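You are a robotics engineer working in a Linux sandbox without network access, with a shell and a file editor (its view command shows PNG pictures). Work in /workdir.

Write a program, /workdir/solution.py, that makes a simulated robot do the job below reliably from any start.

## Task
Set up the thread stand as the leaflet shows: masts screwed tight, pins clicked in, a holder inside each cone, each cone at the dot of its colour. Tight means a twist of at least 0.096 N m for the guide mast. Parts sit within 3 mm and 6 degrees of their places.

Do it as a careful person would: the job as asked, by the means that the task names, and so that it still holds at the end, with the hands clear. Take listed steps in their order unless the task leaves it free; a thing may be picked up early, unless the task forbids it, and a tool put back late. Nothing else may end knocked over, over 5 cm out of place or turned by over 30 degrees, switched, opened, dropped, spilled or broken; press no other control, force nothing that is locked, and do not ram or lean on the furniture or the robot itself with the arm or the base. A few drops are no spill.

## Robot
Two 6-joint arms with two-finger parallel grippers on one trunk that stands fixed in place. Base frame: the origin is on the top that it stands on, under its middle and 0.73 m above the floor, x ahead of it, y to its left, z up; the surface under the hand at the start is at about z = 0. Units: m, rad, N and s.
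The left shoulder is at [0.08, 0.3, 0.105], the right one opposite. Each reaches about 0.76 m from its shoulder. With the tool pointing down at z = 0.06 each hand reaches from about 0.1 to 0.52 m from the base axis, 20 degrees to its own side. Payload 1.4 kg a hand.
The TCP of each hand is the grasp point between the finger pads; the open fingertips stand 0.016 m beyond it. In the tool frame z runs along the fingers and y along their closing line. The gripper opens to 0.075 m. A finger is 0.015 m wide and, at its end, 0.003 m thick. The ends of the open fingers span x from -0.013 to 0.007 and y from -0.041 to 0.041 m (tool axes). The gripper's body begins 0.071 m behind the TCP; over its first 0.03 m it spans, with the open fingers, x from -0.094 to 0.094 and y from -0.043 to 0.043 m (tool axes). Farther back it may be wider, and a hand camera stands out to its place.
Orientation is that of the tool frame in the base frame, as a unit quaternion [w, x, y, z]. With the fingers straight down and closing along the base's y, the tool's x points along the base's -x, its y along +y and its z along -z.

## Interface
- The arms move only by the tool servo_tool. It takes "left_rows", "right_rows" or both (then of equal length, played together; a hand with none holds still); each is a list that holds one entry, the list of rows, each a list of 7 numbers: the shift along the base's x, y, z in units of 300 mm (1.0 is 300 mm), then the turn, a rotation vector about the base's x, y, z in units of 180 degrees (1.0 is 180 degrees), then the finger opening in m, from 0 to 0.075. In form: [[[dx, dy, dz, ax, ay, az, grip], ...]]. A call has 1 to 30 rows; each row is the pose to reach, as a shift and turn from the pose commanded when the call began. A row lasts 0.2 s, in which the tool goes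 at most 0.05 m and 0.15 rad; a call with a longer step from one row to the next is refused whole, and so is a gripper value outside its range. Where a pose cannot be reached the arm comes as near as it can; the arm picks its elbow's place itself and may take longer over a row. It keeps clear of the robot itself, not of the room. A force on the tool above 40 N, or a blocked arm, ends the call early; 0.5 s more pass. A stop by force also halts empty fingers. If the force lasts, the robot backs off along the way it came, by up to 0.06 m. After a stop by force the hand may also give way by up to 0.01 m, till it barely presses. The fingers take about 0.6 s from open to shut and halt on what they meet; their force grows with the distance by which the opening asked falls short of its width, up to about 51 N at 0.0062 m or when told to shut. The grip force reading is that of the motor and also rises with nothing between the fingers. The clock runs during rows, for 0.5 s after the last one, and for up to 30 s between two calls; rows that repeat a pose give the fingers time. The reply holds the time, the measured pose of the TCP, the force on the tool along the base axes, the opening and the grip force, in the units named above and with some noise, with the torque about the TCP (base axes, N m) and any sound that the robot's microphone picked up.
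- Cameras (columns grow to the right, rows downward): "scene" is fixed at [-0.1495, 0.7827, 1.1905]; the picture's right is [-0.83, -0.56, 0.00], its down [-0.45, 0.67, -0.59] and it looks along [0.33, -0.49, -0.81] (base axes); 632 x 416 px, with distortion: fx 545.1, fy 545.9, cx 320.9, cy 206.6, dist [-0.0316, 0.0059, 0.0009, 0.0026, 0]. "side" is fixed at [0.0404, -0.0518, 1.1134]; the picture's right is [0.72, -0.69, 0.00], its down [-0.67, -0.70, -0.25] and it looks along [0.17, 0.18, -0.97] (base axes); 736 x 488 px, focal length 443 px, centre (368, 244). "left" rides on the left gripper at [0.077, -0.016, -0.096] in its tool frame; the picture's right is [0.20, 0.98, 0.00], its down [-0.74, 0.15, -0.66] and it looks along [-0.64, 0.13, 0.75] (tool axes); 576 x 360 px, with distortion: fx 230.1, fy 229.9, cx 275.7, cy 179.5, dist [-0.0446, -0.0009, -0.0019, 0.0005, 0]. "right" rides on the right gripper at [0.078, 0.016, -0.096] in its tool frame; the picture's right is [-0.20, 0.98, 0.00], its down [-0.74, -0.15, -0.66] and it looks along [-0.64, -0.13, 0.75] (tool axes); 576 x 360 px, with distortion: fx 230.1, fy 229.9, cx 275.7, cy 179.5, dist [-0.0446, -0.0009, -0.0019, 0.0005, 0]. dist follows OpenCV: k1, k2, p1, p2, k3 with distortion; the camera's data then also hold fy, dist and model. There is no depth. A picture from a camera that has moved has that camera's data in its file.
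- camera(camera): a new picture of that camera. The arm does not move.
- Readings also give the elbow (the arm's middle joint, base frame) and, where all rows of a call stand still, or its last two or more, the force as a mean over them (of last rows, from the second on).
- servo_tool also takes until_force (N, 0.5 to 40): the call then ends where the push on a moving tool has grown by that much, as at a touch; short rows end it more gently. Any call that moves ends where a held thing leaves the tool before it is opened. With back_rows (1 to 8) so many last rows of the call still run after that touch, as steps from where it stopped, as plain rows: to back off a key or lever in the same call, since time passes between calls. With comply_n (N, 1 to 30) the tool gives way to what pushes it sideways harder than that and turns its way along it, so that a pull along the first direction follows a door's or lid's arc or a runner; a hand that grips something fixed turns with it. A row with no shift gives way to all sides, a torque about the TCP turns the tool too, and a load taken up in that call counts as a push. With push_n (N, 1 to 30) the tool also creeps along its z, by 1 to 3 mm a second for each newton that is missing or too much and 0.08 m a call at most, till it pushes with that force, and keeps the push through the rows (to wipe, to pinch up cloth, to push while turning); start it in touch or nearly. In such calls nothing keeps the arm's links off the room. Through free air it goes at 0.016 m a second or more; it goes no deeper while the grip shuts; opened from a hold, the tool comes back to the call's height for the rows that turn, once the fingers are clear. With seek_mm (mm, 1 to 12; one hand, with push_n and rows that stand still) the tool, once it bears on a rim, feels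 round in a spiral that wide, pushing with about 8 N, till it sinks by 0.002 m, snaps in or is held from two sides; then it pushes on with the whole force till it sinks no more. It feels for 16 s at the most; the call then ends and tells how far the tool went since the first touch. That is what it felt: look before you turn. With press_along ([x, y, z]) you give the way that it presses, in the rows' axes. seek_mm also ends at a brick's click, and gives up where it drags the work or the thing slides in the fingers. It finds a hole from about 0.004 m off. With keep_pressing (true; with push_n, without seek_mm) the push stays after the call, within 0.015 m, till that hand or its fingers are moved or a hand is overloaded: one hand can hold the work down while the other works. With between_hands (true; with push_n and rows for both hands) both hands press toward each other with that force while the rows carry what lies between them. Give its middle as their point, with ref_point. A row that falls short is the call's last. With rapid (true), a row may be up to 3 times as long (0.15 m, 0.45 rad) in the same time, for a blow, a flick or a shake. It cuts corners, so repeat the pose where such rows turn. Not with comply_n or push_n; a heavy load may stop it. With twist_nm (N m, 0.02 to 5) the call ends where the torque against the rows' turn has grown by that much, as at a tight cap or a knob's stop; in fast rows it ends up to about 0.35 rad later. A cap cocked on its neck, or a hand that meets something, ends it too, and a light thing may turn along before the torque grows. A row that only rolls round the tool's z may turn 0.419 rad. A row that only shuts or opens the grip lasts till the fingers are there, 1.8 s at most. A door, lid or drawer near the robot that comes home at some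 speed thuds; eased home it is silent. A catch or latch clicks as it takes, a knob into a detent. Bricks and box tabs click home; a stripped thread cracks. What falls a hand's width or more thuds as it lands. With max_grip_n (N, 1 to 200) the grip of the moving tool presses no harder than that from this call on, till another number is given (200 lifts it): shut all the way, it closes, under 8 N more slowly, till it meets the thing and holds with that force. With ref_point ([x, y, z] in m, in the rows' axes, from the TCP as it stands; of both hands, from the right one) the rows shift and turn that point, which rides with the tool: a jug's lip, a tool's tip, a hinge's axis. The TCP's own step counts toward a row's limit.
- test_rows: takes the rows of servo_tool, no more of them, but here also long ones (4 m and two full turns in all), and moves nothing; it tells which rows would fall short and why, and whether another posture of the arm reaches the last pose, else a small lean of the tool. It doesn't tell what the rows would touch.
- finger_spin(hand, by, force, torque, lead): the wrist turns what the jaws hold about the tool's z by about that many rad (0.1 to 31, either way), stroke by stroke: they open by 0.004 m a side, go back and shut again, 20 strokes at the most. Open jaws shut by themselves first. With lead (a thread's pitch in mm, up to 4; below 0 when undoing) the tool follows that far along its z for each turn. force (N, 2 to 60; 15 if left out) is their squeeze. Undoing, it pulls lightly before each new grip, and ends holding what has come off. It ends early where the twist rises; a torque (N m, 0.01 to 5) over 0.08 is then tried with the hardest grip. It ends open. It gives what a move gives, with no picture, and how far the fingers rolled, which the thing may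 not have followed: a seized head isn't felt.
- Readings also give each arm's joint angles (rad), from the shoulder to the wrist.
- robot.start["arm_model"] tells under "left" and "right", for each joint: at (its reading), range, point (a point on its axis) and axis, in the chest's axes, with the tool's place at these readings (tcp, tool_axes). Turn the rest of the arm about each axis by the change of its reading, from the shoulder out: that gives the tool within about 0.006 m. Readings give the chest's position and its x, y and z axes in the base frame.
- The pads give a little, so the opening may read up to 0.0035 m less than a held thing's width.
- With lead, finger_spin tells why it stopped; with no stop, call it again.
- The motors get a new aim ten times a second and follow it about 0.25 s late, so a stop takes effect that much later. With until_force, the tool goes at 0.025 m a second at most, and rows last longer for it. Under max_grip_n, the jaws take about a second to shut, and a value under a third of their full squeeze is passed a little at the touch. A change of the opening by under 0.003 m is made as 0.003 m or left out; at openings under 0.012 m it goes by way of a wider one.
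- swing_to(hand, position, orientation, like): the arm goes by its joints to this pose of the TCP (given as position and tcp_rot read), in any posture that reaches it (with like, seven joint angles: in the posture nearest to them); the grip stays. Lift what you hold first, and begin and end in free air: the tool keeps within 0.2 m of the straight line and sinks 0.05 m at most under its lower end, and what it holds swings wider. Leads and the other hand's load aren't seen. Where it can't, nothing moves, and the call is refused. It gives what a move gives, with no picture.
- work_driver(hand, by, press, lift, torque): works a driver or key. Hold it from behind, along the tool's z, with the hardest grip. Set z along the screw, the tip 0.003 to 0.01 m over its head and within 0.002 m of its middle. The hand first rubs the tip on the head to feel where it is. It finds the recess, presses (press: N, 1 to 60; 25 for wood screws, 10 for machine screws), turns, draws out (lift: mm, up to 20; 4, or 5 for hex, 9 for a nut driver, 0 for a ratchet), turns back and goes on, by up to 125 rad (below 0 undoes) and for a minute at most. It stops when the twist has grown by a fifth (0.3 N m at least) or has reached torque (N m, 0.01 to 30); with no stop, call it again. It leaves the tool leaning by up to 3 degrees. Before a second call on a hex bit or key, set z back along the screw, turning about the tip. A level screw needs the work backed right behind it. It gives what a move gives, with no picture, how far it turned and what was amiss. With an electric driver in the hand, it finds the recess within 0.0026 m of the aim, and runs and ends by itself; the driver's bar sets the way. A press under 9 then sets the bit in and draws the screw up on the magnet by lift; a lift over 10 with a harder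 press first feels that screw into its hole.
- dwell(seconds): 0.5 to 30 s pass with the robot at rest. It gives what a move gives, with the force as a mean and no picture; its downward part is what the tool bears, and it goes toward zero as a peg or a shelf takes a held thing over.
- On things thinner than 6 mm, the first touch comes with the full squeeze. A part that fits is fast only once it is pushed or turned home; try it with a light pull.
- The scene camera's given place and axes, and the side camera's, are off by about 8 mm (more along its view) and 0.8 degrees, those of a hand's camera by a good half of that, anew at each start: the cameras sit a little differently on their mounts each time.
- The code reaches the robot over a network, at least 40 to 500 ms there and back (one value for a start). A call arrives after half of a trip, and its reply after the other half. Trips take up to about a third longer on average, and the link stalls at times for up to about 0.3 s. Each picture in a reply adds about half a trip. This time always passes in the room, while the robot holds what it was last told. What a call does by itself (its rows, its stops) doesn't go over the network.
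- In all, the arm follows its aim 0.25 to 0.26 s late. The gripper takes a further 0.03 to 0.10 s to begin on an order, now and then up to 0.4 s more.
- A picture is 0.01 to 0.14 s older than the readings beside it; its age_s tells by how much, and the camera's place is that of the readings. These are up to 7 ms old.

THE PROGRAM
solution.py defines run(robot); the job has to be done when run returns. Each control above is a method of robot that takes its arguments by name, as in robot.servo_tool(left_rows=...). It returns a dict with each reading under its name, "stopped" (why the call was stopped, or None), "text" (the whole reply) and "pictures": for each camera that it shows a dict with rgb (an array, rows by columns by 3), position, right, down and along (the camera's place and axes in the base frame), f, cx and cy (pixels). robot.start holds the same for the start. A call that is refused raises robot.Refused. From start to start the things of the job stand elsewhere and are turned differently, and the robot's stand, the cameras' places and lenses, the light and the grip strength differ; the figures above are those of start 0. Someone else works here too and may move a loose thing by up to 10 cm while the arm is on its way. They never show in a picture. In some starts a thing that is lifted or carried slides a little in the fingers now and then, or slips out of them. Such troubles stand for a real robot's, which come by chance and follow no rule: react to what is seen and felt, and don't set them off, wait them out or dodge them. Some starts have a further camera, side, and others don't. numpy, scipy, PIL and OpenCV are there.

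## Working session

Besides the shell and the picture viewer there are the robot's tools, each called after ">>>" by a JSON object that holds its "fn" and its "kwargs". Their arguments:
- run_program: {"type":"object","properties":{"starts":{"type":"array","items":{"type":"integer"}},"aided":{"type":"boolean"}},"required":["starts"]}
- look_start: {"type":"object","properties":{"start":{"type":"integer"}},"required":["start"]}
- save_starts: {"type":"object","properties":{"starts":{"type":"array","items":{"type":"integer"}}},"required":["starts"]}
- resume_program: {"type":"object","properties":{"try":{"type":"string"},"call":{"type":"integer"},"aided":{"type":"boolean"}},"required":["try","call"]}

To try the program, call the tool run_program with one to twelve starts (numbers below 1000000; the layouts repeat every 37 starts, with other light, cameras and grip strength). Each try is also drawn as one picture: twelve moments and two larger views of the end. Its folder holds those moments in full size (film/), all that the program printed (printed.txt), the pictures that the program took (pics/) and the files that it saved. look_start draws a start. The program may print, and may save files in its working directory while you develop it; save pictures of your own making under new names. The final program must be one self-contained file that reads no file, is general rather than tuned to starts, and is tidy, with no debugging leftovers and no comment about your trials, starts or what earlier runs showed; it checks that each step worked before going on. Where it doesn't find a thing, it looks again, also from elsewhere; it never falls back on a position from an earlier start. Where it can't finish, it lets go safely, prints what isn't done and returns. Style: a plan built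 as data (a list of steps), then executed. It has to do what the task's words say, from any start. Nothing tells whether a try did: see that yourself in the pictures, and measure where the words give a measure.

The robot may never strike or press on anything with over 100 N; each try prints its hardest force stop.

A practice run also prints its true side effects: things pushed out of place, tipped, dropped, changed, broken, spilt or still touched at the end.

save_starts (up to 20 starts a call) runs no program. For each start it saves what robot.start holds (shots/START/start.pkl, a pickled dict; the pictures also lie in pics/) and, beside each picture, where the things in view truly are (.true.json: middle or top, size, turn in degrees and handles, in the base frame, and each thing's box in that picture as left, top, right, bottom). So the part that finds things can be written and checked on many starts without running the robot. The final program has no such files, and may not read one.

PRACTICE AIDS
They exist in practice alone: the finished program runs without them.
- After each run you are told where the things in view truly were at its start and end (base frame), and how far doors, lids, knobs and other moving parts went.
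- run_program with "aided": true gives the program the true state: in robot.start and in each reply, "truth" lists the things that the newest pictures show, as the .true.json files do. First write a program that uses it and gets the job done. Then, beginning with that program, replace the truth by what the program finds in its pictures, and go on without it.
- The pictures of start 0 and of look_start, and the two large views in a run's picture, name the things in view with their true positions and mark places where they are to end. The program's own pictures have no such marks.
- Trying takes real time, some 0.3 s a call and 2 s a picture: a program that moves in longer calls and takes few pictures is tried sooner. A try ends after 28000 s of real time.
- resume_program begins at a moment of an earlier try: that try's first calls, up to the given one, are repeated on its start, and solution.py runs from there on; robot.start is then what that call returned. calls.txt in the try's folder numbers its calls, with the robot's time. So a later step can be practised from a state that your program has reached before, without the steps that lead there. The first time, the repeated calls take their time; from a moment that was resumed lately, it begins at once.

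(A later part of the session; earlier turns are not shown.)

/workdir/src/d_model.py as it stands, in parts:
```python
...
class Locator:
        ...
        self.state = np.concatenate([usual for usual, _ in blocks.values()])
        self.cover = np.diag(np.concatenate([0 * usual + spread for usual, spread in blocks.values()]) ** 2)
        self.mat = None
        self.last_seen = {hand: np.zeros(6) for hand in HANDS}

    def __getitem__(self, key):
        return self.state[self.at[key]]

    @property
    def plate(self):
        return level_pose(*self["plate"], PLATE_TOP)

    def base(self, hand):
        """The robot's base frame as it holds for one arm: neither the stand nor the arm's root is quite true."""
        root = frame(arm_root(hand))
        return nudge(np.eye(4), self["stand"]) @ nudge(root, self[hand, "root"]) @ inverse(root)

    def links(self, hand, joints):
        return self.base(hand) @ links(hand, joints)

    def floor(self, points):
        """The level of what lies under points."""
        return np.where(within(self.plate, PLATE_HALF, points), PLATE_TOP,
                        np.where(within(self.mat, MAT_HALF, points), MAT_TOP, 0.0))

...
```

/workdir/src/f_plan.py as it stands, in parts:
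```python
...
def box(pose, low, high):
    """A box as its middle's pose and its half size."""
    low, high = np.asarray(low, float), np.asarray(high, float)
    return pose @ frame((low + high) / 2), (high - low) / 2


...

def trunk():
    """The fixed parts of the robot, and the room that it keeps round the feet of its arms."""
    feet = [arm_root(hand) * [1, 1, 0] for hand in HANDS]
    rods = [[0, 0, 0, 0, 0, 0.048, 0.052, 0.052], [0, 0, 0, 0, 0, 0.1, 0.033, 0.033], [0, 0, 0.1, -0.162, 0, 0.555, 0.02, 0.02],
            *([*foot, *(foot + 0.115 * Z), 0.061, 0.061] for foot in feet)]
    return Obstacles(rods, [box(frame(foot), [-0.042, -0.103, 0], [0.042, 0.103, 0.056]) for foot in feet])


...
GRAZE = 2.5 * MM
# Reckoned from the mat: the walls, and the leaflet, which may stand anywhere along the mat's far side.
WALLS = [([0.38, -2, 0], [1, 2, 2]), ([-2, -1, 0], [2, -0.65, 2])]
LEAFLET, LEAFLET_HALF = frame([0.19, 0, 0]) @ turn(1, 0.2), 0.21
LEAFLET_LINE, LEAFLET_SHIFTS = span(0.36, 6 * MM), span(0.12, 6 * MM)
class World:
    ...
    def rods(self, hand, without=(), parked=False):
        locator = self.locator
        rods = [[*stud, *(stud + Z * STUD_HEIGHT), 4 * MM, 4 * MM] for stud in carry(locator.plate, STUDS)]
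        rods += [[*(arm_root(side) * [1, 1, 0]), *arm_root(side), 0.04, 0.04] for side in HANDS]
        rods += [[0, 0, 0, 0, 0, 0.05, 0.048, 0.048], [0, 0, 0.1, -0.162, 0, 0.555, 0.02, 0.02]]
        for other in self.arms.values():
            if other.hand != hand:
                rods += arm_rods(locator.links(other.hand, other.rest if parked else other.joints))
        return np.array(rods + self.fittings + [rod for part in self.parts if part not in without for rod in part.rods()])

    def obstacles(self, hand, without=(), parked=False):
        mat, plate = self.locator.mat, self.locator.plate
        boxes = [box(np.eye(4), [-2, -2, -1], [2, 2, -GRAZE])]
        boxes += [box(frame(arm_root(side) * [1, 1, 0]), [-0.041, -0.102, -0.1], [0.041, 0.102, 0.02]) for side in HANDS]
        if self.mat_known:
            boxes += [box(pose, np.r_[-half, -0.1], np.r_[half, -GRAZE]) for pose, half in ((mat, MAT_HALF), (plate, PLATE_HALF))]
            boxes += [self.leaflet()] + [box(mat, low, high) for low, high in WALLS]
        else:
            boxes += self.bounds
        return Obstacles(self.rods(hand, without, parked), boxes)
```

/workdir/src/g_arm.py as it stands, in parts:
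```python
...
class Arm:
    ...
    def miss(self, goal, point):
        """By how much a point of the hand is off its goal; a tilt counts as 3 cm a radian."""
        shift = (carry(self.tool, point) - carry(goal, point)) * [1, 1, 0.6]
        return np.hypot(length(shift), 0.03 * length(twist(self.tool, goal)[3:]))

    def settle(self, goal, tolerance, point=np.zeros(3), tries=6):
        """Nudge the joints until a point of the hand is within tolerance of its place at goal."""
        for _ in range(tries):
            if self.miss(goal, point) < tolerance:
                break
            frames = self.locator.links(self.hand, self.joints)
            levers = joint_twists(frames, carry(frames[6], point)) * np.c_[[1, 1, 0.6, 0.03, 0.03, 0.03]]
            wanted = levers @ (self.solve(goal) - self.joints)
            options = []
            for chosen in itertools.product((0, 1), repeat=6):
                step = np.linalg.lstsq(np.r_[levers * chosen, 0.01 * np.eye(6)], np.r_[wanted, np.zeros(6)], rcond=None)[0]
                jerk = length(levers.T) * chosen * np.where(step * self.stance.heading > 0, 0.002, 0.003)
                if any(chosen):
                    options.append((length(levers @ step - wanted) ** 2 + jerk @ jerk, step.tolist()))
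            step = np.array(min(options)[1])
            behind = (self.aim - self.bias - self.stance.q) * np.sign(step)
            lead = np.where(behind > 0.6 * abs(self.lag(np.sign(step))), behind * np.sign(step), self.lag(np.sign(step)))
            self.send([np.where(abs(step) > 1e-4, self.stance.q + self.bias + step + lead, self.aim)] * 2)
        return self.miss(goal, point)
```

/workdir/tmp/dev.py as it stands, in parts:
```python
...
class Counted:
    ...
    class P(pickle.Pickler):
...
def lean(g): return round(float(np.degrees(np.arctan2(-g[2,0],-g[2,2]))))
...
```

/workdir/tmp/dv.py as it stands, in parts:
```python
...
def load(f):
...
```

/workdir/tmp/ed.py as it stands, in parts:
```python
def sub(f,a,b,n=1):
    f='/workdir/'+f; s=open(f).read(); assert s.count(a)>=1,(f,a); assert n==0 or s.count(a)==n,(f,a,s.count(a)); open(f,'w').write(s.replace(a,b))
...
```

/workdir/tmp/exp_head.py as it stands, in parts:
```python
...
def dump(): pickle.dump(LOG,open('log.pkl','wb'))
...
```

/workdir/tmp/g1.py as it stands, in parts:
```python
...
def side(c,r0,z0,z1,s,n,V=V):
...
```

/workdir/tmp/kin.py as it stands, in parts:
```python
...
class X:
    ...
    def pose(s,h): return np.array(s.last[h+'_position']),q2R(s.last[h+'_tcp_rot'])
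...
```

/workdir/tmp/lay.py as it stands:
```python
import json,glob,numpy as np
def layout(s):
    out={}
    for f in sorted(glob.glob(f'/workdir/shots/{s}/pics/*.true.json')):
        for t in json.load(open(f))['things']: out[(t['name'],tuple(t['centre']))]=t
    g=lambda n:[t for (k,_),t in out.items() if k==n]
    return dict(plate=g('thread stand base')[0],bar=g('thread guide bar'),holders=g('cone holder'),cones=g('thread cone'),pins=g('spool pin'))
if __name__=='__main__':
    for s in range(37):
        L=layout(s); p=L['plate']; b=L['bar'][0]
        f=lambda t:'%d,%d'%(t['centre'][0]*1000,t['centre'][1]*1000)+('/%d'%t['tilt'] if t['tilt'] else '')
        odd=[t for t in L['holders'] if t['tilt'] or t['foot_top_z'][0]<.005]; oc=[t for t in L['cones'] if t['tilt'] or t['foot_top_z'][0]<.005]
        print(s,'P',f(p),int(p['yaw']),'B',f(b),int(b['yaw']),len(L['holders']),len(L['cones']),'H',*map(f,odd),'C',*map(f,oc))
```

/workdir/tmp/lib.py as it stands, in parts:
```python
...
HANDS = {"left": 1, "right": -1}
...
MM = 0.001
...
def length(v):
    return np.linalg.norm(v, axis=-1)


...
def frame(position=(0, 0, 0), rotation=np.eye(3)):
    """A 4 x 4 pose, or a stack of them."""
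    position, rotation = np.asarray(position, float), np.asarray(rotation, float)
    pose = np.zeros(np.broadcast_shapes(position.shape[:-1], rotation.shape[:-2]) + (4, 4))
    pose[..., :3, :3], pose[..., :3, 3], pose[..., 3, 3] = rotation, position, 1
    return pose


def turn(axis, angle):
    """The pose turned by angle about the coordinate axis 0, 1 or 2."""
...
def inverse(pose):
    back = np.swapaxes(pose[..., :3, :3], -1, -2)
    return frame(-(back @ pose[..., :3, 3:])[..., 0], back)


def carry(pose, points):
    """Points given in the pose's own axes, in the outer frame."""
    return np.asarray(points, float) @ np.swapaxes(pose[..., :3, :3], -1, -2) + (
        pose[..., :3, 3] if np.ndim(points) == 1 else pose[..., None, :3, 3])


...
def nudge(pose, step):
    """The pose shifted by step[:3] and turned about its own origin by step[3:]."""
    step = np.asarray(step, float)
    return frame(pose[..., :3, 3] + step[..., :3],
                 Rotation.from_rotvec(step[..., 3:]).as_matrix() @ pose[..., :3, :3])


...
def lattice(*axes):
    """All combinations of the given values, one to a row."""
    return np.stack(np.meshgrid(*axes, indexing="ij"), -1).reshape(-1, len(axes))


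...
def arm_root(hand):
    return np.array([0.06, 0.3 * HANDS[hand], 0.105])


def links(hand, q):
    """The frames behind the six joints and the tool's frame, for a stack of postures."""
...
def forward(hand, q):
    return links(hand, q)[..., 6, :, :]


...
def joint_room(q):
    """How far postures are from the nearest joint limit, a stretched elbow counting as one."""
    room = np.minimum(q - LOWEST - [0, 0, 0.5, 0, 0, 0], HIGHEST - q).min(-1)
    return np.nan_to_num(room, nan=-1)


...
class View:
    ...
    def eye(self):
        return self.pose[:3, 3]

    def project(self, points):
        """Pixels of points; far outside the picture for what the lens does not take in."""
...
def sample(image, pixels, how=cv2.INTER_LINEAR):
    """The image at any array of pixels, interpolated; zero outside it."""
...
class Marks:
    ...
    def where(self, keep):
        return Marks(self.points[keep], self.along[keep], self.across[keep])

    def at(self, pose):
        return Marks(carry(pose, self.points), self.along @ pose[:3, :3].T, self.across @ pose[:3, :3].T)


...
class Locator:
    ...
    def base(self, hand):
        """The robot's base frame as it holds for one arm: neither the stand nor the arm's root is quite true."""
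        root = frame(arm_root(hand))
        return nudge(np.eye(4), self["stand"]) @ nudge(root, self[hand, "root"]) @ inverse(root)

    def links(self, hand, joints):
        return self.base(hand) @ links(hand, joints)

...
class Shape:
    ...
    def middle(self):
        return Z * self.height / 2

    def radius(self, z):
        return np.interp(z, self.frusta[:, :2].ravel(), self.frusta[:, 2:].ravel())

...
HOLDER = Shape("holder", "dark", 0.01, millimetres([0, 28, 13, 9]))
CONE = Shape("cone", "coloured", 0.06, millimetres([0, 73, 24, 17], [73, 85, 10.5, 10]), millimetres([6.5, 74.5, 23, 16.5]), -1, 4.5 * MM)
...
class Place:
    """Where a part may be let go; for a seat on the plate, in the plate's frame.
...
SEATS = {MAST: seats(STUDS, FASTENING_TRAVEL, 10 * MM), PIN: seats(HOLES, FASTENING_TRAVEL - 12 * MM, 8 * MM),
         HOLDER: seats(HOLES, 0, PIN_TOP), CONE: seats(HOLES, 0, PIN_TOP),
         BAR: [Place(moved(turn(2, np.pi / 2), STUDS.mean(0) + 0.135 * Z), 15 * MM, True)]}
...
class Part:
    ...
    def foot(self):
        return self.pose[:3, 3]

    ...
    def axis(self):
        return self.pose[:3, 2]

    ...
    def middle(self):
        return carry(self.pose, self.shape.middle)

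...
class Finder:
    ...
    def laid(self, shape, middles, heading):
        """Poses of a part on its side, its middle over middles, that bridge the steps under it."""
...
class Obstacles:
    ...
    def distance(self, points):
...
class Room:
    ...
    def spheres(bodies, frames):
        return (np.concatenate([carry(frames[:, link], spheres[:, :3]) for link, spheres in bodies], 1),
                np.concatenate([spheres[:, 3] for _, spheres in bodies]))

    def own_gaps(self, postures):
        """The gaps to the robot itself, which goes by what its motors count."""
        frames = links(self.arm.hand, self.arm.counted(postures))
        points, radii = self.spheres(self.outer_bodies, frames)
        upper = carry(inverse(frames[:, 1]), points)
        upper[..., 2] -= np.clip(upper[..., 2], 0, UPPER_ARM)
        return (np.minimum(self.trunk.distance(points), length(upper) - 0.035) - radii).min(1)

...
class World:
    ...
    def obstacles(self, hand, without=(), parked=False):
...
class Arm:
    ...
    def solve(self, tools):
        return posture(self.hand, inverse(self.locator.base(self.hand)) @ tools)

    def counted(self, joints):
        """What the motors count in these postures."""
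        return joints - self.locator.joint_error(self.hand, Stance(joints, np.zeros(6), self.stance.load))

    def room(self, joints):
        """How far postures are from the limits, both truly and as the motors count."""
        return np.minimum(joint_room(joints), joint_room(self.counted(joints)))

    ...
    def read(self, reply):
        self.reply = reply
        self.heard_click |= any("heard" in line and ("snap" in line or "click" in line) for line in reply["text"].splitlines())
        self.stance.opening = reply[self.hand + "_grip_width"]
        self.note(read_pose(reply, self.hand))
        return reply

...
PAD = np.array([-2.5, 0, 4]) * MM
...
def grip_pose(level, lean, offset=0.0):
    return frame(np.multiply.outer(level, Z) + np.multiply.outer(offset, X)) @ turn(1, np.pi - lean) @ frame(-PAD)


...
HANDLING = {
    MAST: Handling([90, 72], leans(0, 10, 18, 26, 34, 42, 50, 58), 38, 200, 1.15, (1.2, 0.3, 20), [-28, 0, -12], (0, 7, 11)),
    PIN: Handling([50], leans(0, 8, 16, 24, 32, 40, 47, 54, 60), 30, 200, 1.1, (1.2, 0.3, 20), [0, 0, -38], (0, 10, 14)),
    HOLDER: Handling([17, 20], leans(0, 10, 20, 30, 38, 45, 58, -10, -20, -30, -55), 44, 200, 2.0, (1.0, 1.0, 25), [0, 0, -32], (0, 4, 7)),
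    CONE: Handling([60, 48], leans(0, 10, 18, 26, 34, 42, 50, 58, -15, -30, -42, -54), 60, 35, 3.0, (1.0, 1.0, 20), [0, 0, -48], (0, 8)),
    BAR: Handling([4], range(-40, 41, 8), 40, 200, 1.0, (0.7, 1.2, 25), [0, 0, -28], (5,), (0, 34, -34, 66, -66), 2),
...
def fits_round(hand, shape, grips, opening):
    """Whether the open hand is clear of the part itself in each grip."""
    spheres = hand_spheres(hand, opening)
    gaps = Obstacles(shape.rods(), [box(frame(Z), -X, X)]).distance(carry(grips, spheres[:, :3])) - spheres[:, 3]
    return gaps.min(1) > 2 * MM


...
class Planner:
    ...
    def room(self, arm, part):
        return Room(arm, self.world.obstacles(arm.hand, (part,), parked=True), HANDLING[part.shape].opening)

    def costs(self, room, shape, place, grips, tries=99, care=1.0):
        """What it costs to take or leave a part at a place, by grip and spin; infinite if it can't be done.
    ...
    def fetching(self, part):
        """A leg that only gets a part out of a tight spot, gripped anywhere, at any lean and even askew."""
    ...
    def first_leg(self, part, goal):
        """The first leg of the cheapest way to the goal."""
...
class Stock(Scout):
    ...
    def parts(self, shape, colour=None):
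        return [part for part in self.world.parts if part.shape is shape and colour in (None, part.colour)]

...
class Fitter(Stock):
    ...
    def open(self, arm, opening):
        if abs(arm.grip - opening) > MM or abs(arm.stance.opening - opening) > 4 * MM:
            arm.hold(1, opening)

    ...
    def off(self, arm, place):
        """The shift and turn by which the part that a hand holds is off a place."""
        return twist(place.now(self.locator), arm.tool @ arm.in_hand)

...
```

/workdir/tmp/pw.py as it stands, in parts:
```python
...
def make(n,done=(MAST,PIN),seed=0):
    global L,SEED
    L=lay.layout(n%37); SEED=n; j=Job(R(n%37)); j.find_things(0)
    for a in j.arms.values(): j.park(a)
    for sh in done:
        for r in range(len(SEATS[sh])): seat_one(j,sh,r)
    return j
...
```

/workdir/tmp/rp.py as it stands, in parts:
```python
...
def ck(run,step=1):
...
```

```bash
cd /workdir/tmp && cat > a_.py <<'E'
from rp import *
import time
j=ck('036_start120',11); P=j.planner
part=[p for p in j.parts(HOLDER) if p.lying][0]
shape=HOLDER; h=HANDLING[shape]; rng=np.random.default_rng(0)
for name in ('side','end'):
    n=150000; level,lean,shallow,spin=rng.uniform([.2,-np.pi,0,0],[.75,np.pi,.010,2*np.pi],(n,4)).T; sk=rng.uniform(-.6,.6,n)
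    if name=='end': level=level*0+.5; lean=lean*0+np.pi/2*rng.choice([-1,1],n); sk=np.pi/2+sk*.6
    grips=turn(2,spin)@grip_pose(level*shape.height,lean)@frame(PAD)@turn(2,sk)@frame(-PAD-np.outer(shallow,Z))
    if name=='end': grips=grips@frame(PAD)@turn(1,rng.uniform(-.0,.0,n))@frame(-PAD)
    T=part.pose@grips; ok=np.flatnonzero(T[:,2,2]<-.4)
    for a in j.arms.values():
        Q=a.solve(T[ok]); k=joint_room(Q)>.03; k[k]=a.room(Q[k])>.03; Q=Q[k][:5000]; I=ok[k][:5000]; R=P.room(a,part)
        own=np.concatenate([R.own_gaps(Q[i:i+100]) for i in range(0,len(Q),100)])
        obs=[]
        for i in range(0,len(Q),100):
            pts,r=R.spheres(R.bodies,a.locator.links(a.hand,Q[i:i+100])); obs.append((R.obstacles.distance(pts)-r).min(1))
        obs=np.concatenate(obs); good=obs>.001
        print(name,a.hand,len(Q),good.sum())
        for i in np.argsort(-np.where(good,own,-1))[:5]:
            g=I[i]; print('   own %.1f obs %.1f'%(own[i]*1e3,obs[i]*1e3),'lvl %.2f'%level[g],np.degrees([lean[g],sk[g]]).round(),round(shallow[g]*1000,1),'z',T[g][:3,2].round(2),'y',T[g][:3,1].round(2),'cnt-true',((forward(a.hand,a.counted(Q[i]))-T[g])[:3,3]*1000).round(),np.degrees(Q[i]).round())
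E
python a_.py
```

```text
side left 5000 0
   own 1.3 obs -45.0 lvl 0.22 [-135.  -15.] 6.7 z [-0.6 -0.6 -0.5] y [-0.1  0.7 -0.7] cnt-true [12. -2. 10.] [-63.  43.  99.   8. -54.  74.]
   own -11.5 obs -2.5 lvl 0.45 [107.  -8.] 2.3 z [-0.1 -0.3 -0.9] y [ 0.1 -0.9  0.3] cnt-true [10. -8. 11.] [-85.  36.  83.  43.  -9. -82.]
   own 2.9 obs -16.0 lvl 0.42 [-109.  -20.] 0.9 z [-0.2 -0.5 -0.9] y [-0.3  0.9 -0.4] cnt-true [12. -5. 11.] [-73.  32.  99.  24. -17.  97.]
   own -16.0 obs -36.0 lvl 0.22 [ 84. -34.] 6.1 z [ 0.3 -0.2 -0.9] y [ 0.6 -0.8  0.3] cnt-true [10. -7.  8.] [-92.  52.  56.  64.  15. -49.]
   own -4.9 obs -2.5 lvl 0.27 [-76.  14.] 5.9 z [ 0.4 -0.3 -0.9] y [ 0.2  0.9 -0.2] cnt-true [11. -7. 10.] [-86.  36.  83.  42.  22.  77.]
side right 5000 1
   own 20.3 obs 1.3 lvl 0.21 [-75. -34.] 8.7 z [ 0.4 -0.2 -0.9] y [-0.5  0.8 -0.4] cnt-true [28. -6.  4.] [ 83. -17. 144.  58. -24. -43.]
   own -16.0 obs -4.9 lvl 0.27 [67.  0.] 3.6 z [ 0.5 -0.2 -0.8] y [ 0.  -1.   0.3] cnt-true [33. -5.  7.] [116.  -6. 151.  61. -23.  67.]
   own -16.0 obs -3.5 lvl 0.29 [-67.   3.] 6.1 z [ 0.5  0.1 -0.8] y [-0.   1.   0.1] cnt-true [29. -6. -0.] [ 86. -49. 158.  59. -29. -80.]
   own 0.7 obs -36.0 lvl 0.54 [-159.    9.] 2.2 z [-0.9  0.2 -0.4] y [-0.1  0.9  0.5] cnt-true [27.  3. 13.] [ 26.  42. 124.  77.  31.  18.]
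   own -26.1 obs -22.9 lvl 0.26 [-96. -29.] 2.7 z [-0.1  0.8 -0.6] y [-0.6  0.4  0.7] cnt-true [19.  4.  6.] [ -4. -19. 160.  56.  52.  54.]
end left 5000 0
   own -12.4 obs -2.5 lvl 0.50 [-90.  85.] 5.9 z [ 0.1 -0.5 -0.8] y [1.  0.1 0.1] cnt-true [11. -8. 11.] [-87.  32.  92.  25.   8.   3.]
   own -5.9 obs -12.4 lvl 0.50 [-90.  99.] 4.4 z [ 0.1 -0.8 -0.6] y [ 1.  -0.1  0.3] cnt-true [11. -6. 14.] [-88.  23. 119. -14.   8. -12.]
   own -16.0 obs -36.0 lvl 0.50 [-90. 103.] 8.9 z [ 0.1 -0.2 -1. ] y [ 1.  -0.2  0.2] cnt-true [11. -7.  8.] [-88.  57.  43.  72.   8. -10.]
   own -16.0 obs -36.0 lvl 0.50 [-90. 104.] 2.1 z [ 0.1 -0.1 -1. ] y [ 1.  -0.2  0.2] cnt-true [11. -7.  8.] [-88.  63.  34.  77.   8. -11.]
   own -6.4 obs -7.6 lvl 0.50 [-90.  70.] 2.6 z [ 0.1 -0.7 -0.7] y [ 0.9  0.3 -0.1] cnt-true [11. -7. 13.] [-85.  24. 113.  -4.   6.  15.]
end right 5000 52
   own 0.6 obs 2.3 lvl 0.50 [ 90. 111.] 9.2 z [ 0.1 -0.4 -0.9] y [-0.9  0.3 -0.3] cnt-true [26. -6.  7.] [ 81.   5. 133.  64. -13.  -9.]
   own -0.0 obs 2.2 lvl 0.50 [ 90. 109.] 9.6 z [ 0.1 -0.5 -0.9] y [-0.9  0.2 -0.3] cnt-true [27. -5.  8.] [ 81.   8. 131.  66. -13.  -9.]
   own -0.2 obs 1.1 lvl 0.50 [ 90. 109.] 9.3 z [ 0.1 -0.5 -0.8] y [-0.9  0.2 -0.3] cnt-true [27. -5.  9.] [ 82.  14. 129.  68. -14. -10.]
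   own -0.4 obs 2.5 lvl 0.50 [ 90. 108.] 9.9 z [ 0.1 -0.5 -0.9] y [-0.9  0.2 -0.3] cnt-true [27. -5.  8.] [ 82.   9. 131.  66. -13.  -8.]
   own -1.0 obs 1.9 lvl 0.50 [ 90. 108.] 9.4 z [ 0.1 -0.5 -0.9] y [-0.9  0.2 -0.3] cnt-true [27. -5.  9.] [ 82.  11. 130.  67. -13.  -8.]
```

```bash
cd /workdir/tmp && cat > a_.py <<'E'
from rp import *
def top(run,idx,hand,out):
    j=ck(run,11); B=j.locator.base(hand)@frame(arm_root(hand)*[1,1,0]); S=nudge(np.eye(4),j.locator['stand'])@frame(arm_root(hand)*[1,1,0]); print(B[:3,3],S[:3,3])
    for i in idx:
        v=load(glob.glob(f'/workdir/runs/{run}*/v{i:03d}.pkl')[0])
        g=lattice(np.arange(80,-80,-.5)*MM,np.arange(130,-130,-.5)*MM,[0]); p=carry(S,g); p[:,2]=0.002
        im=sample(v.raw,v.project(p)).reshape(320,520,3).copy()
        cv2.rectangle(im,(260-204,160-82),(260+204,160+82),(255,0,0),1); cv2.rectangle(im,(260-200,160-60),(260+200,160+60),(0,255,0),1)
        out.append(im)
o=[]; top('036_start120',[61,66,64],'right',o); top('036_start141',[141],'left',o)
cv2.imwrite('m.png',np.vstack([np.hstack(o[:2]),np.hstack(o[2:])])[...,::-1])
E
python a_.py
```

```text
[ 0.  -0.3  0. ] [ 0.  -0.3 -0. ]
[ 0.1  0.3 -0. ] [ 0.1  0.3 -0. ]
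```

View /workdir/tmp/m.png

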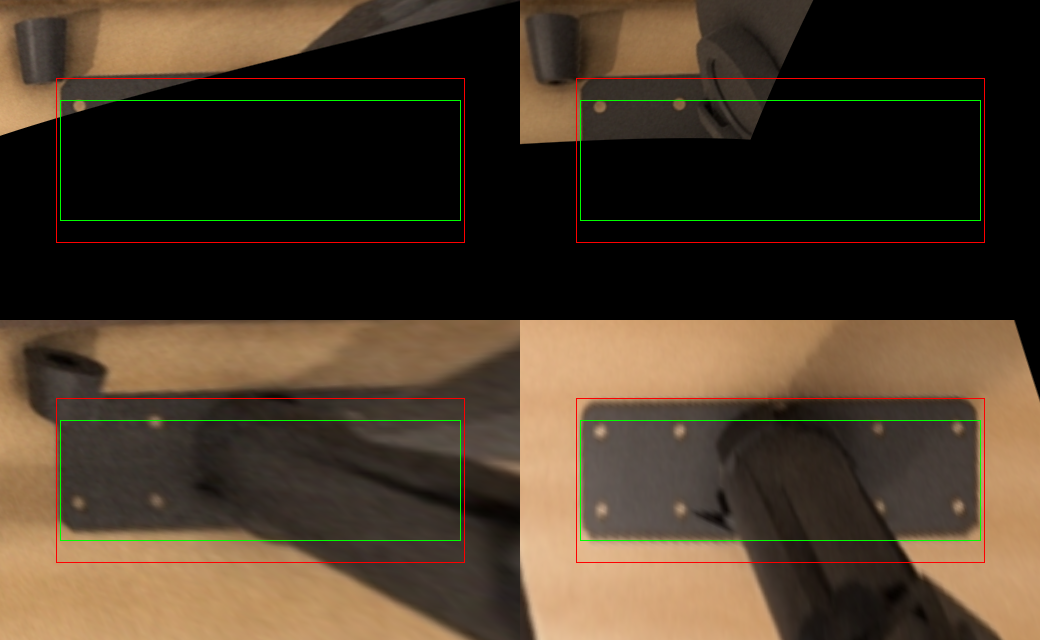

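```bash
cd /workdir/tmp && cat > p_.py <<'E'
from ed import *
sub('src/d_model.py','''    def base(self, hand):
        """The robot's base frame as it holds for one arm: neither the stand nor the arm's root is quite true."""
        root = frame(arm_root(hand))
        return nudge(np.eye(4), self["stand"]) @ nudge(root, self[hand, "root"]) @ inverse(root)
''','''    @property
    def stand(self):
        return nudge(np.eye(4), self["stand"])

    def base(self, hand):
        """The robot's base frame as it holds for one arm: neither the stand nor the arm's root is quite true."""
        root = frame(arm_root(hand))
        return self.stand @ nudge(root, self[hand, "root"]) @ inverse(root)
''')
sub('src/f_plan.py','''        rods += [[*(arm_root(side) * [1, 1, 0]), *arm_root(side), 0.04, 0.04] for side in HANDS]
        rods += [[0, 0, 0, 0, 0, 0.05, 0.048, 0.048], [0, 0, 0.1, -0.162, 0, 0.555, 0.02, 0.02]]
''','''        rods += [[*carry(locator.stand, [low, high]).ravel(), radius, radius] for low, high, radius in COLUMNS]
''')
sub('src/f_plan.py','''        boxes += [box(frame(arm_root(side) * [1, 1, 0]), [-0.041, -0.102, -0.1], [0.041, 0.102, 0.02]) for side in HANDS]
''','''        boxes += [box(self.locator.stand @ frame(foot), [-0.031, -0.101, -0.1], [0.044, 0.101, 0.004]) for foot in ARM_FEET]
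''')
sub('src/f_plan.py','''def trunk():
    """The fixed parts of the robot, and the room that it keeps round the feet of its arms."""
    feet = [arm_root(hand) * [1, 1, 0] for hand in HANDS]
''','''ARM_FEET = [arm_root(hand) * [1, 1, 0] for hand in HANDS]
# The robot's fixed parts: both ends and the radius.
COLUMNS = [(0 * Z, 0.05 * Z, 0.048), (0.1 * Z, [-0.162, 0, 0.555], 0.02), *((foot, foot + 0.105 * Z, 0.04) for foot in ARM_FEET)]


def trunk():
    """The room round its fixed parts that the robot keeps its hands out of."""
''')
sub('src/f_plan.py',"0.061, 0.061] for foot in feet)]","0.061, 0.061] for foot in ARM_FEET)]")
sub('src/f_plan.py',"[0.042, 0.103, 0.056]) for foot in feet])","[0.042, 0.103, 0.056]) for foot in ARM_FEET])")
sub('src/f_plan.py','''# Reckoned from the mat: the walls, and the leaflet, which may stand anywhere along the mat's far side.
WALLS = [([0.38, -2, 0], [1, 2, 2]), ([-2, -1, 0], [2, -0.65, 2])]
''','''# Reckoned from the mat: the walls, what lies on the next table, and the leaflet, which may stand anywhere along the far side.
WALLS = [([0.38, -2, 0], [1, 2, 2]), ([-2, -1, 0], [2, -0.65, 2]), ([-2, 0.6, -1], [2, 2, 0.055])]
''')
sub('src/g_arm.py','''        """Nudge the joints until a point of the hand is within tolerance of its place at goal."""
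        for _ in range(tries):
            if self.miss(goal, point) < tolerance:
                break
''','''        """Nudge the joints until a point of the hand is within tolerance of its place at goal, unless it is held up far off."""
        for _ in range(tries):
            if not tolerance < self.miss(goal, point) < 0.012:
                break
''')
E
python p_.py && cd .. && ./build.sh tmp/dev.py && cd tmp && grep -h "settle ->" ../runs/036_*/log.txt | awk '{print int($3)}' | sort -n | uniq -c | tr '\n' ' '; cat > a_.py <<'E'
from rp import *
import time
j=ck('036_start120',11); P=j.planner
part=[p for p in j.parts(HOLDER) if p.lying][0]
for k in range(4):
    try: l=P.first_leg(part,SEATS[HOLDER][2]); T=part.pose@l.grip; print(l.arm.hand,T[:3,2].round(2),T[:3,1].round(2),l.grip[2,1].round(2),carry(l.grip,PAD)*1000,len(l.places))
    except Trouble as t: print(t)
E
python a_.py; cat par.sh; sed -n 1,60p dry2.py
```

```text
     63 0     116 1      14 2       2 7       1 14       1 16       1 17       1 19       1 21 right [-0.1 -0.  -1. ] [-0.5  0.8  0.1] 0.47 [-3.9  0.  17.3] 0
right [ 0.  0. -1.] [-0.4  0.9 -0. ] 0.35 [-4.6  0.  18.4] 0
right [ 0.1  0.  -1. ] [-0.2  1.  -0. ] 0.17 [-7.5  0.  11.2] 0
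right [ 0.  0. -1.] [-0.3  0.9 -0. ] 0.29 [-4.4  0.  15.7] 0
#!/bin/bash
export OMP_NUM_THREADS=1 OPENBLAS_NUM_THREADS=1
A=(); B=(); i=0; for n in "$@"; do if ((i++%2)); then A+=($n); else B+=($n); fi; done
python3 /workdir/tmp/dry2.py ${A[@]} > /tmp/d0.txt 2>&1 & python3 /workdir/tmp/dry2.py ${B[@]} > /tmp/d1.txt 2>&1; wait; cat /tmp/d0.txt /tmp/d1.txt | python3 /workdir/tmp/short.py
# kinematic dry run of the whole job on true layouts: python3 dry2.py start...
import sys; args=sys.argv[1:]; sys.argv=sys.argv[:1]
exec(open('/workdir/tmp/dry.py').read()); globals().update({k:v for k,v in G.items() if k not in('R','run','__name__')})
def stock(s,rounds=0):
    if s.world.parts: return
    lo=s.locator; M=lo.mat; F=s.finder; s.eyes.dot_colours=np.arange(5)+1j
    s.add(Part(BAR,M@frame([.06,0,.008])@turn(2,np.pi/2),sureness=1)); s.add(Part(RACK,M@frame([.09,-.315,0])@turn(2,np.pi/2),WOOD,sureness=1))
    for y in(-.07,.07): s.add(Part(MAST,M@frame([.125,y,0]),sureness=1))
    perm=s.chance.permutation(5)
    for sh,name in((HOLDER,'holders'),(CONE,'cones')):
        for i,t in enumerate(L[name]):
            A=turn(2,np.pi if 0<t['tilt']<40 else np.random.default_rng(SEED).uniform(0,7))@turn(1,np.radians(t['tilt'])) if t['tilt'] else np.eye(4)
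            s.add(Part(sh,F.rested(sh,np.array([t['centre']]),A[None])[0],s.eyes.dot_colours[perm[i]] if sh is CONE else None,sureness=1))
def survey(s):
    take_in(s.eyes,View(s.robot.st['pictures']['left']),'left',s.arms['left'].stance); s.eyes.whites['right']=np.ones(3); s.world.mat_known=True; s.world.leaflet_votes=np.where(abs(LEAFLET_LINE)<.21,1,-1); stock(s); s.lid=TALLEST_LOOSE
    for a in s.arms.values(): s.choose_rest(a)
G['STIFFNESS']=G['STIFFNESS']*1e3; Stock.survey=survey; Stock.get_bearings=lambda s:0; Stock.take_stock=stock; Stock.refind=lambda *a:True; Stock.look=lambda s,a: type('V',(),dict(pose=s.locator.camera(a.hand,a.stance),eye=s.locator.camera(a.hand,a.stance)[:3,3]))
_to=Fitter.touch_off
def touch_off(s,arm,seat):
    h=arm.in_hand; _to(s,arm,seat); arm.take(arm.held,h)
Fitter.touch_off=touch_off
Fitter.watch=lambda *a:0; Fitter.regard=lambda *a:0; Fitter.click=lambda *a:True
def close(s,arm,w,*q): arm.hold(1,w)
Fitter.close=close
_r=R.reply
def reply(s):
    r=_r(s); 
    for h in s.T: r[h+'_moment']=[0,0,1. if s.g[h]<.02 else 0]
    return r
R.reply=reply
_pick=Fitter.pick; OUT=[]
def pick(s,arm,part,grip,v):
    OUT.append(f"{part.shape.name[0].upper() if part.upright else part.shape.name[0]}{arm.hand[0]}{np.degrees(np.arctan2(-grip[2,0],-grip[2,2])):.0f}"+(f's{np.degrees(np.arcsin(grip[2,1])):.0f}' if abs(grip[2,1])>.001 else '')); _pick(s,arm,part,grip,v)
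Fitter.pick=pick
_rel=Fitter.release
def release(s,arm,place,*a): OUT[-1]+='' if place.on_plate and arm.held.shape is not PIN or a and a[0] else '~'; _rel(s,arm,place,*a)
Fitter.release=release; G['BEARING']=.002
def refind(s,p,v):
    if p.lying: p.pose=s.finder.laid(p.shape,p.middle[None],np.arctan2(p.axis[1],p.axis[0]))[0]
    return True
Stock.refind=refind
_sc=Planner.screwing
def screwing(s,m):
    a,g,d=_sc(s,m); OUT.append(f"[{a.hand[0]}{np.degrees(np.arctan2(-g[0,2,0],-g[0,2,2])):.0f}/{len(g)-1}]"); return a,g,d
Planner.screwing=screwing
if os.environ.get('ODD'):
    _i=Job.install
    def install(s,attempt,shape,rank):
        if shape in(MAST,PIN) or shape is not BAR and rank<4:
            s.clear_hands(0); seat=s.seat(shape,rank); P=[p for p in s.parts(shape) if not p.fastened]; p=max(P,key=lambda p:p.axis[2]); odd=[q for q in P if q is not p]
            if shape is CONE:
                c=s.eyes.dot_colours[SEATS[CONE].index(seat)]; o=s.parts(CONE,c)[0]; o.colour,p.colour=p.colour,c
            p.seat=seat; p.local=seat.pose; p.pose=seat.now(s.locator); p.fastened=True; return
        if shape is not BAR: _i(s,attempt,shape,rank)
    for st in PLAN:
        if st.action is _i: st.action=install
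for n in args:
    L=lay.layout(int(n)%37); SEED=int(n); t=time.time(); r=R(int(n)%37); OUT.clear(); G['print']=lambda *a: OUT.append('!'+a[0]) if 'set up' not in a[0] else 0
    G['PASSES']=1; G['run'](r); print(n,'calls',r.n,'cpu',round(time.time()-t),*OUT,flush=True)
```

```bash
cd /workdir/tmp && cat pw.py | head -40; python lay.py | cut -c1-150; python - <<'E'
import json,glob
for t in json.load(open('/workdir/shots/9/pics/000_scene.true.json'))['things']:
    if t['tilt']: print(t)
E
```

```text
# planner world: make(layout, stage) -> job with true layout; stage = number of parts seated of each kind
import sys; ARGS=sys.argv[1:]; sys.argv=sys.argv[:1]
exec(open('/workdir/tmp/dry2.py').read().split('for n in args:')[0])
np.set_printoptions(precision=1,suppress=True,linewidth=200)
def make(n,done=(MAST,PIN),seed=0):
    global L,SEED
    L=lay.layout(n%37); SEED=n; j=Job(R(n%37)); j.find_things(0)
    for a in j.arms.values(): j.park(a)
    for sh in done:
        for r in range(len(SEATS[sh])): seat_one(j,sh,r)
    return j
def seat_one(j,sh,r):
    seat=j.seat(sh,r); P=[p for p in j.parts(sh) if not p.fastened]
    p=j.parts(CONE,j.eyes.dot_colours[SEATS[CONE].index(seat)])[0] if sh is CONE else max(P,key=lambda p:p.axis[2])
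    p.seat=seat; p.local=moved(seat.pose,-FASTENING_TRAVEL*Z*(sh in RODS)); p.pose=j.locator.plate@p.local; p.fastened=True; p.mouth=seat.mouth
0 P 240,40 -90 B 360,40 -90 5 5 H 121,-381/24 C 530,403/95
1 P 242,136 -90 B 362,136 -90 5 5 H 6,-77 C 539,524/95
2 P 290,90 -90 B 410,90 -90 5 5 H 140,-121 68,-164 172,-336/25 C
3 P 290,-210 -90 B 410,-210 -90 5 5 H 52,-423 46,-525 C
4 P 290,-110 -90 B 410,-110 -90 5 5 H 140,-406 74,-507 C
5 P 290,90 -90 B 410,90 -90 5 5 H 138,-167 5,-190 C 568,486/95
6 P 290,40 -90 B 410,40 -90 5 5 H 126,-219 C 121,461/95
7 P 290,90 -90 B 410,90 -90 5 5 H 81,-162 C 583,477/95
8 P 258,257 92 B 410,190 -90 5 5 H 91,-111 C 408,696/95
9 P 201,67 -89 B 358,85 -90 5 5 H 104,-190/96 C 112,458/15
10 P 290,-110 -90 B 410,-110 -90 5 5 H 110,-458 C
11 P 288,-111 -91 B 408,-113 -91 5 5 H 36,-463 C
12 P 290,40 -90 B 410,40 -90 5 5 H 117,-201 133,-389 C
13 P 290,90 -90 B 410,90 -90 5 5 H 104,-131 C
14 P 290,-210 -90 B 410,-210 -90 5 5 H 157,-488 63,-611 C
15 P 280,19 -88 B 400,23 -88 5 5 H 156,-229/96 C 190,512/95
16 P 290,90 -90 B 410,90 -90 5 5 H 120,-138 C 584,457/95
17 P 240,90 -90 B 360,90 -90 5 5 H 105,-150 C
18 P 240,140 -90 B 360,140 -90 5 5 H 74,-71 C
19 P 240,140 -90 B 360,140 -90 5 5 H 42,-102 -36,-134 C 190,642/95
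20 P 293,72 96 B 410,90 -90 5 5 H 140,-270 C
21 P 254,-12 85 B 405,-27 -92 5 5 H C
22 P 290,-110 -90 B 410,-110 -90 5 5 H 154,-390 50,-445 C 457,393/95
23 P 242,81 -91 B 362,79 -91 5 5 H 24,-148 C 366,589/95
24 P 290,-110 -90 B 410,-110 -90 5 5 H 78,-449 C 119,119
25 P 290,140 -90 B 410,140 -90 5 5 H 169,-124 C
26 P 244,130 90 B 410,140 -90 5 5 H C 577,406/95
27 P 285,78 -90 B 405,78 -90 5 5 H 108,-187 C
28 P 298,79 -90 B 418,79 -90 5 5 H 56,-135 133,-155 170,-323/96 C
29 P 290,-110 -90 B 410,-110 -90 5 5 H 107,-403 C
30 P 290,-110 -90 B 410,-110 -90 5 5 H 158,-351/96 50,-497 C 255,401/95
31 P 241,29 -89 B 360,32 -89 5 5 H C 524,331/95
32 P 292,91 -90 B 412,91 -90 5 5 H 120,-151 C 121,511/95
33 P 290,90 -90 B 410,90 -90 5 5 H 84,-147 C 215,594/95
34 P 253,-106 67 B 410,-110 -90 5 5 H 154,-346 62,-467 C
35 P 298,82 -100 B 410,90 -90 5 5 H 100,-127 C 230,600/95
36 P 266,52 -74 B 410,90 -90 5 5 H C 142,459
{'name': 'cone holder', 'centre': [0.104, -0.19, 0.011], 'size': [0.026, 0.026, 0.028], 'yaw': -62.0, 'tilt': 96, 'foot_top_z': [-0.005, 0.028], 'box': [427, 179, 439, 190]}
{'name': 'thread cone', 'centre': [0.112, 0.458, 0.047], 'size': [0.048, 0.048, 0.085], 'yaw': -8.0, 'tilt': 15, 'foot_top_z': [-0.001, 0.095], 'box': [284, 323, 309, 358]}
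```

```bash
cd /workdir/tmp && cat > ae.py <<'E'
# collect arm errors of runs -> /workdir/tmp/errs.pkl
from rp import *
E=[]
for d in sorted(glob.glob('/workdir/runs/036_*')):
    j=ck(d.split('/')[-1],8); E.append({k:j.locator[k].copy() for k in j.locator.at if isinstance(k,tuple) and k[1]!='local'})
pickle.dump(E,open('errs.pkl','wb')); print(len(E))
E
python ae.py; cat > mc.py <<'E'
# feasibility of odd parts under real arm errors: mc.py layouts...
exec(open('/workdir/tmp/pw.py').read())
import pickle
E=pickle.load(open('/workdir/tmp/errs.pkl','rb'))
for n in map(int,ARGS):
    j=make(n); lo=j.locator; out=[]
    odd=[p for p in j.parts(HOLDER)+j.parts(CONE) if p.foot[2]<.006 or not p.upright or p.axis[2]<.99]
    for p in odd:
        r=''
        for k,e in enumerate(E):
            for key,v in e.items(): lo.state[lo.at[key]]=v
            if p.lying and p.shape is HOLDER: p.pose=j.finder.laid(HOLDER,p.middle[None],np.pi if n==9 else k*.7)[0]
            elif p.lying: p.pose=j.finder.laid(CONE,p.middle[None],{30:1.6,15:1.9}.get(n,k*.7))[0]
            P=j.planner; h=HANDLING[p.shape]; u=fits_round('left',p.shape,h.grips,h.opening)
            c=min(P.costs(P.room(a,p),p.shape,Place(p.pose,0),h.grips[u],99).min() for a in j.arms.values())
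            if np.isfinite(c): r+='.'; continue
            try: P.fetching(p); r+='f'
            except Trouble: r+='X'
        if r.strip('.'): out.append(f'{p.shape.name[0]}{(p.middle[:2]*1000).round()} {r}')
    print(n,*out,flush=True)
E
export OMP_NUM_THREADS=1 OPENBLAS_NUM_THREADS=1; (python mc.py $(seq 0 2 36) > /tmp/d0.txt 2>&1 & python mc.py $(seq 1 2 35) > /tmp/d1.txt 2>&1; wait); cat /tmp/d0.txt /tmp/d1.txt | grep ' ' | sort -n | cut -c1-200
```

```text
10
0 h[ 121. -381.] X...f....f
3 h[  52. -423.] X...X..X.X
5 h[   5. -190.] .........f
9 h[ 104. -190.] ffffffffff
15 h[ 156. -229.] .fff.f.X..
16 c[584. 457.] .f........
20 h[ 140. -270.] Xff.X.fX.X
26 c[577. 406.] ..f..f..f.
28 h[ 170. -323.] XffffXfffX
29 h[ 107. -403.] X...X..X..
30 h[ 158. -351.] f.f.X.fXfX
34 h[ 154. -346.] X......f..
```

```bash
cd /workdir/tmp && for r in 126 139 141 111; do grep -h "inspect -> 2 holder" ../runs/036_start$r/log.txt | head -2; done; cat > mc2.py <<'E'
exec(open('/workdir/tmp/pw.py').read())
import pickle
E=pickle.load(open('/workdir/tmp/errs.pkl','rb')); rng=np.random.default_rng(0)
for a_ in ARGS:
    n,*ks=map(int,a_.split(','))
    j=make(n); lo=j.locator; P=j.planner
    part=min(j.parts(HOLDER),key=lambda p:length((p.middle-arm_root('right'))[:2])); shape=HOLDER
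    for k in ks:
        for key,v in E[k].items(): lo.state[lo.at[key]]=v
        N=200000; level,lean,shallow,spin=rng.uniform([.3,-2.6,0,0],[.75,2.6,.009,2*np.pi],(N,4)).T; sk=rng.uniform(-.6,.6,N)
        grips=turn(2,spin)@grip_pose(level*shape.height,lean)@frame(PAD)@turn(2,sk)@frame(-PAD-np.outer(shallow,Z))
        T=part.pose@grips; ok=np.flatnonzero(T[:,2,2]<-.3)
        for a in j.arms.values():
            Q=a.solve(T[ok]); kk=joint_room(Q)>-.0; kk[kk]=a.room(Q[kk])>0; tot=kk.sum(); Q=Q[kk][:2500]; I=ok[kk][:2500]; R_=P.room(a,part)
            if not len(Q): print(n,k,a.hand,'none'); continue
            own=np.concatenate([R_.own_gaps(Q[i:i+100]) for i in range(0,len(Q),100)]); obs=[]
            for i in range(0,len(Q),100):
                pts,r=R_.spheres(R_.bodies,lo.links(a.hand,Q[i:i+100])); obs.append((R_.obstacles.distance(pts)-r).min(1))
            obs=np.concatenate(obs); rm=a.room(Q); sc=np.minimum(np.minimum(own-.002,obs),rm/15); i=sc.argmax(); g=I[i]
            print(n,k,a.hand,tot,'ok',(sc>.0021).sum(),'own %.1f obs %.1f room %.3f'%(own[i]*1e3,obs[i]*1e3,rm[i]),np.degrees([lean[g],sk[g]]).round(),'z',T[g][:3,2],'cnt',((forward(a.hand,a.counted(Q[i]))-T[g])[:3,3]*1000).round(),flush=True)
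E
export OMP_NUM_THREADS=1 OPENBLAS_NUM_THREADS=1; (python mc2.py 0,0 3,0,4,7,9 20,0,4,7,9 > /tmp/d0.txt 2>&1 & python mc2.py 29,0,4,7 34,0 > /tmp/d1.txt 2>&1; wait); cat /tmp/d0.txt /tmp/d1.txt | cut -c1-200
```

```text
    inspect -> 2 holder[ 176.1 -226.2   13. ] ax[-99.  -1. -14.] s1.00 (0.6s)
    inspect -> 2 holder[ 373.7 -347.8   22. ] ax[-29. -95. -14.] s1.00 (0.7s)
    inspect -> 2 holder[ 113.3 -139.7    0. ] ax[  0.   0. 100.] s1.00 (0.7s)
    inspect -> 2 holder[  37.7 -120.9    0. ] ax[  0.   0. 100.] s1.00 (0.7s)
    inspect -> 2 holder[ 183.4 -346.5   13. ] ax[-99.  -1. -14.] s1.00 (0.8s)
    inspect -> 2 holder[ 182.8 -344.9   13. ] ax[-99.  -7. -14.] s1.00 (0.9s)
    inspect -> 2 holder[ 138.8 -376.4    4.9] ax[-38.   1.  93.] s1.00 (0.7s)
0 0 left 3380 ok 0 own -13.2 obs -15.9 room 0.207 [-58.  29.] z [-0.2 -0.7 -0.7] cnt [ 6.  6. -2.]
0 0 right 56301 ok 1 own 4.4 obs 2.9 room 0.283 [-51. -10.] z [-0.4  0.4 -0.9] cnt [-8.  5.  7.]
3 0 left 972 ok 0 own -25.9 obs -25.0 room 0.189 [71. 34.] z [ 0.3 -0.9 -0.3] cnt [ 8.  7. -1.]
3 0 right 55461 ok 1 own 4.6 obs 10.5 room 0.374 [-18.  19.] z [-0.   0.3 -0.9] cnt [-2. 10.  5.]
3 4 left 1072 ok 0 own -18.4 obs -25.0 room 0.139 [69. 23.] z [ 0.3 -0.9 -0.4] cnt [-22.  -6.  22.]
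3 4 right 54547 ok 1 own 4.4 obs 7.4 room 0.394 [-17.  30.] z [-0.1  0.3 -1. ] cnt [-3. 10.  7.]
3 7 left 754 ok 0 own -12.5 obs -25.0 room 0.106 [72.  2.] z [ 0.3 -0.9 -0.3] cnt [-27. -21.  44.]
3 7 right 54703 ok 7 own 6.6 obs 5.5 room 0.402 [-17.  31.] z [-0.   0.3 -1. ] cnt [-9. 12.  5.]
3 9 left 1331 ok 0 own -22.9 obs -25.0 room 0.150 [71. 26.] z [ 0.3 -0.9 -0.3] cnt [-11.   3.   9.]
3 9 right 54472 ok 3 own 5.8 obs 9.3 room 0.297 [-24.   1.] z [-0.   0.4 -0.9] cnt [7. 5. 8.]
20 0 left 12321 ok 1 own 7.4 obs 5.9 room 0.045 [-31.   6.] z [-0.4 -0.4 -0.9] cnt [ 2. 11. -0.]
20 0 right 60099 ok 0 own 0.0 obs 10.1 room 0.369 [-8. 28.] z [-0.1 -0.1 -1. ] cnt [-9. -4.  2.]
20 4 left 12610 ok 0 own -2.2 obs -4.5 room 0.142 [-29.  15.] z [-0.4 -0.3 -0.9] cnt [-16. -10.  13.]
20 4 right 59492 ok 0 own -1.7 obs -1.9 room 0.378 [-16.  17.] z [-0.3 -0.1 -1. ] cnt [-8. -3.  6.]
20 7 left 11276 ok 0 own -2.5 obs -0.9 room 0.355 [-35.  32.] z [-0.4 -0.4 -0.8] cnt [-18. -30.  23.]
20 7 right 60180 ok 0 own 3.0 obs 5.8 room 0.449 [-5. 30.] z [-0.1 -0.  -1. ] cnt [-2. -5.  2.]
20 9 left 13265 ok 0 own 2.2 obs 0.1 room 0.190 [-33.  11.] z [-0.4 -0.3 -0.8] cnt [-7.  3. 12.]
20 9 right 59089 ok 0 own -2.0 obs -3.7 room 0.325 [-21.  -2.] z [-0.4  0.  -0.9] cnt [-10.   1.   8.]
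29 0 left 1847 ok 0 own -17.9 obs -22.7 room 0.041 [60.  3.] z [-0.3 -0.8 -0.5] cnt [ 5.  8. -2.]
29 0 right 59700 ok 2 own 7.4 obs 7.8 room 0.246 [-33. -24.] z [-0.2  0.5 -0.8] cnt [-6.  8.  7.]
29 4 left 1883 ok 0 own -16.0 obs -15.2 room 0.034 [58.  7.] z [-0.2 -0.8 -0.5] cnt [-20.  -9.  21.]
29 4 right 58997 ok 2 own 8.3 obs 9.3 room 0.213 [-34. -25.] z [-0.2  0.5 -0.8] cnt [-6.  7. 11.]
29 7 left 1492 ok 0 own -16.0 obs -18.7 room 0.059 [59. 16.] z [-0.2 -0.8 -0.5] cnt [-23. -32.  43.]
29 7 right 59651 ok 10 own 8.3 obs 11.0 room 0.363 [-19. -28.] z [-0.2  0.3 -0.9] cnt [-9.  3.  4.]
34 0 left 5049 ok 0 own -7.5 obs -12.5 room 0.503 [ 60. -33.] z [-0.3 -0.8 -0.5] cnt [ 4.  7. -2.]
34 0 right 61711 ok 6 own 6.2 obs 3.7 room 0.353 [-22.  -3.] z [-0.2  0.3 -0.9] cnt [-10.   6.   4.]
```

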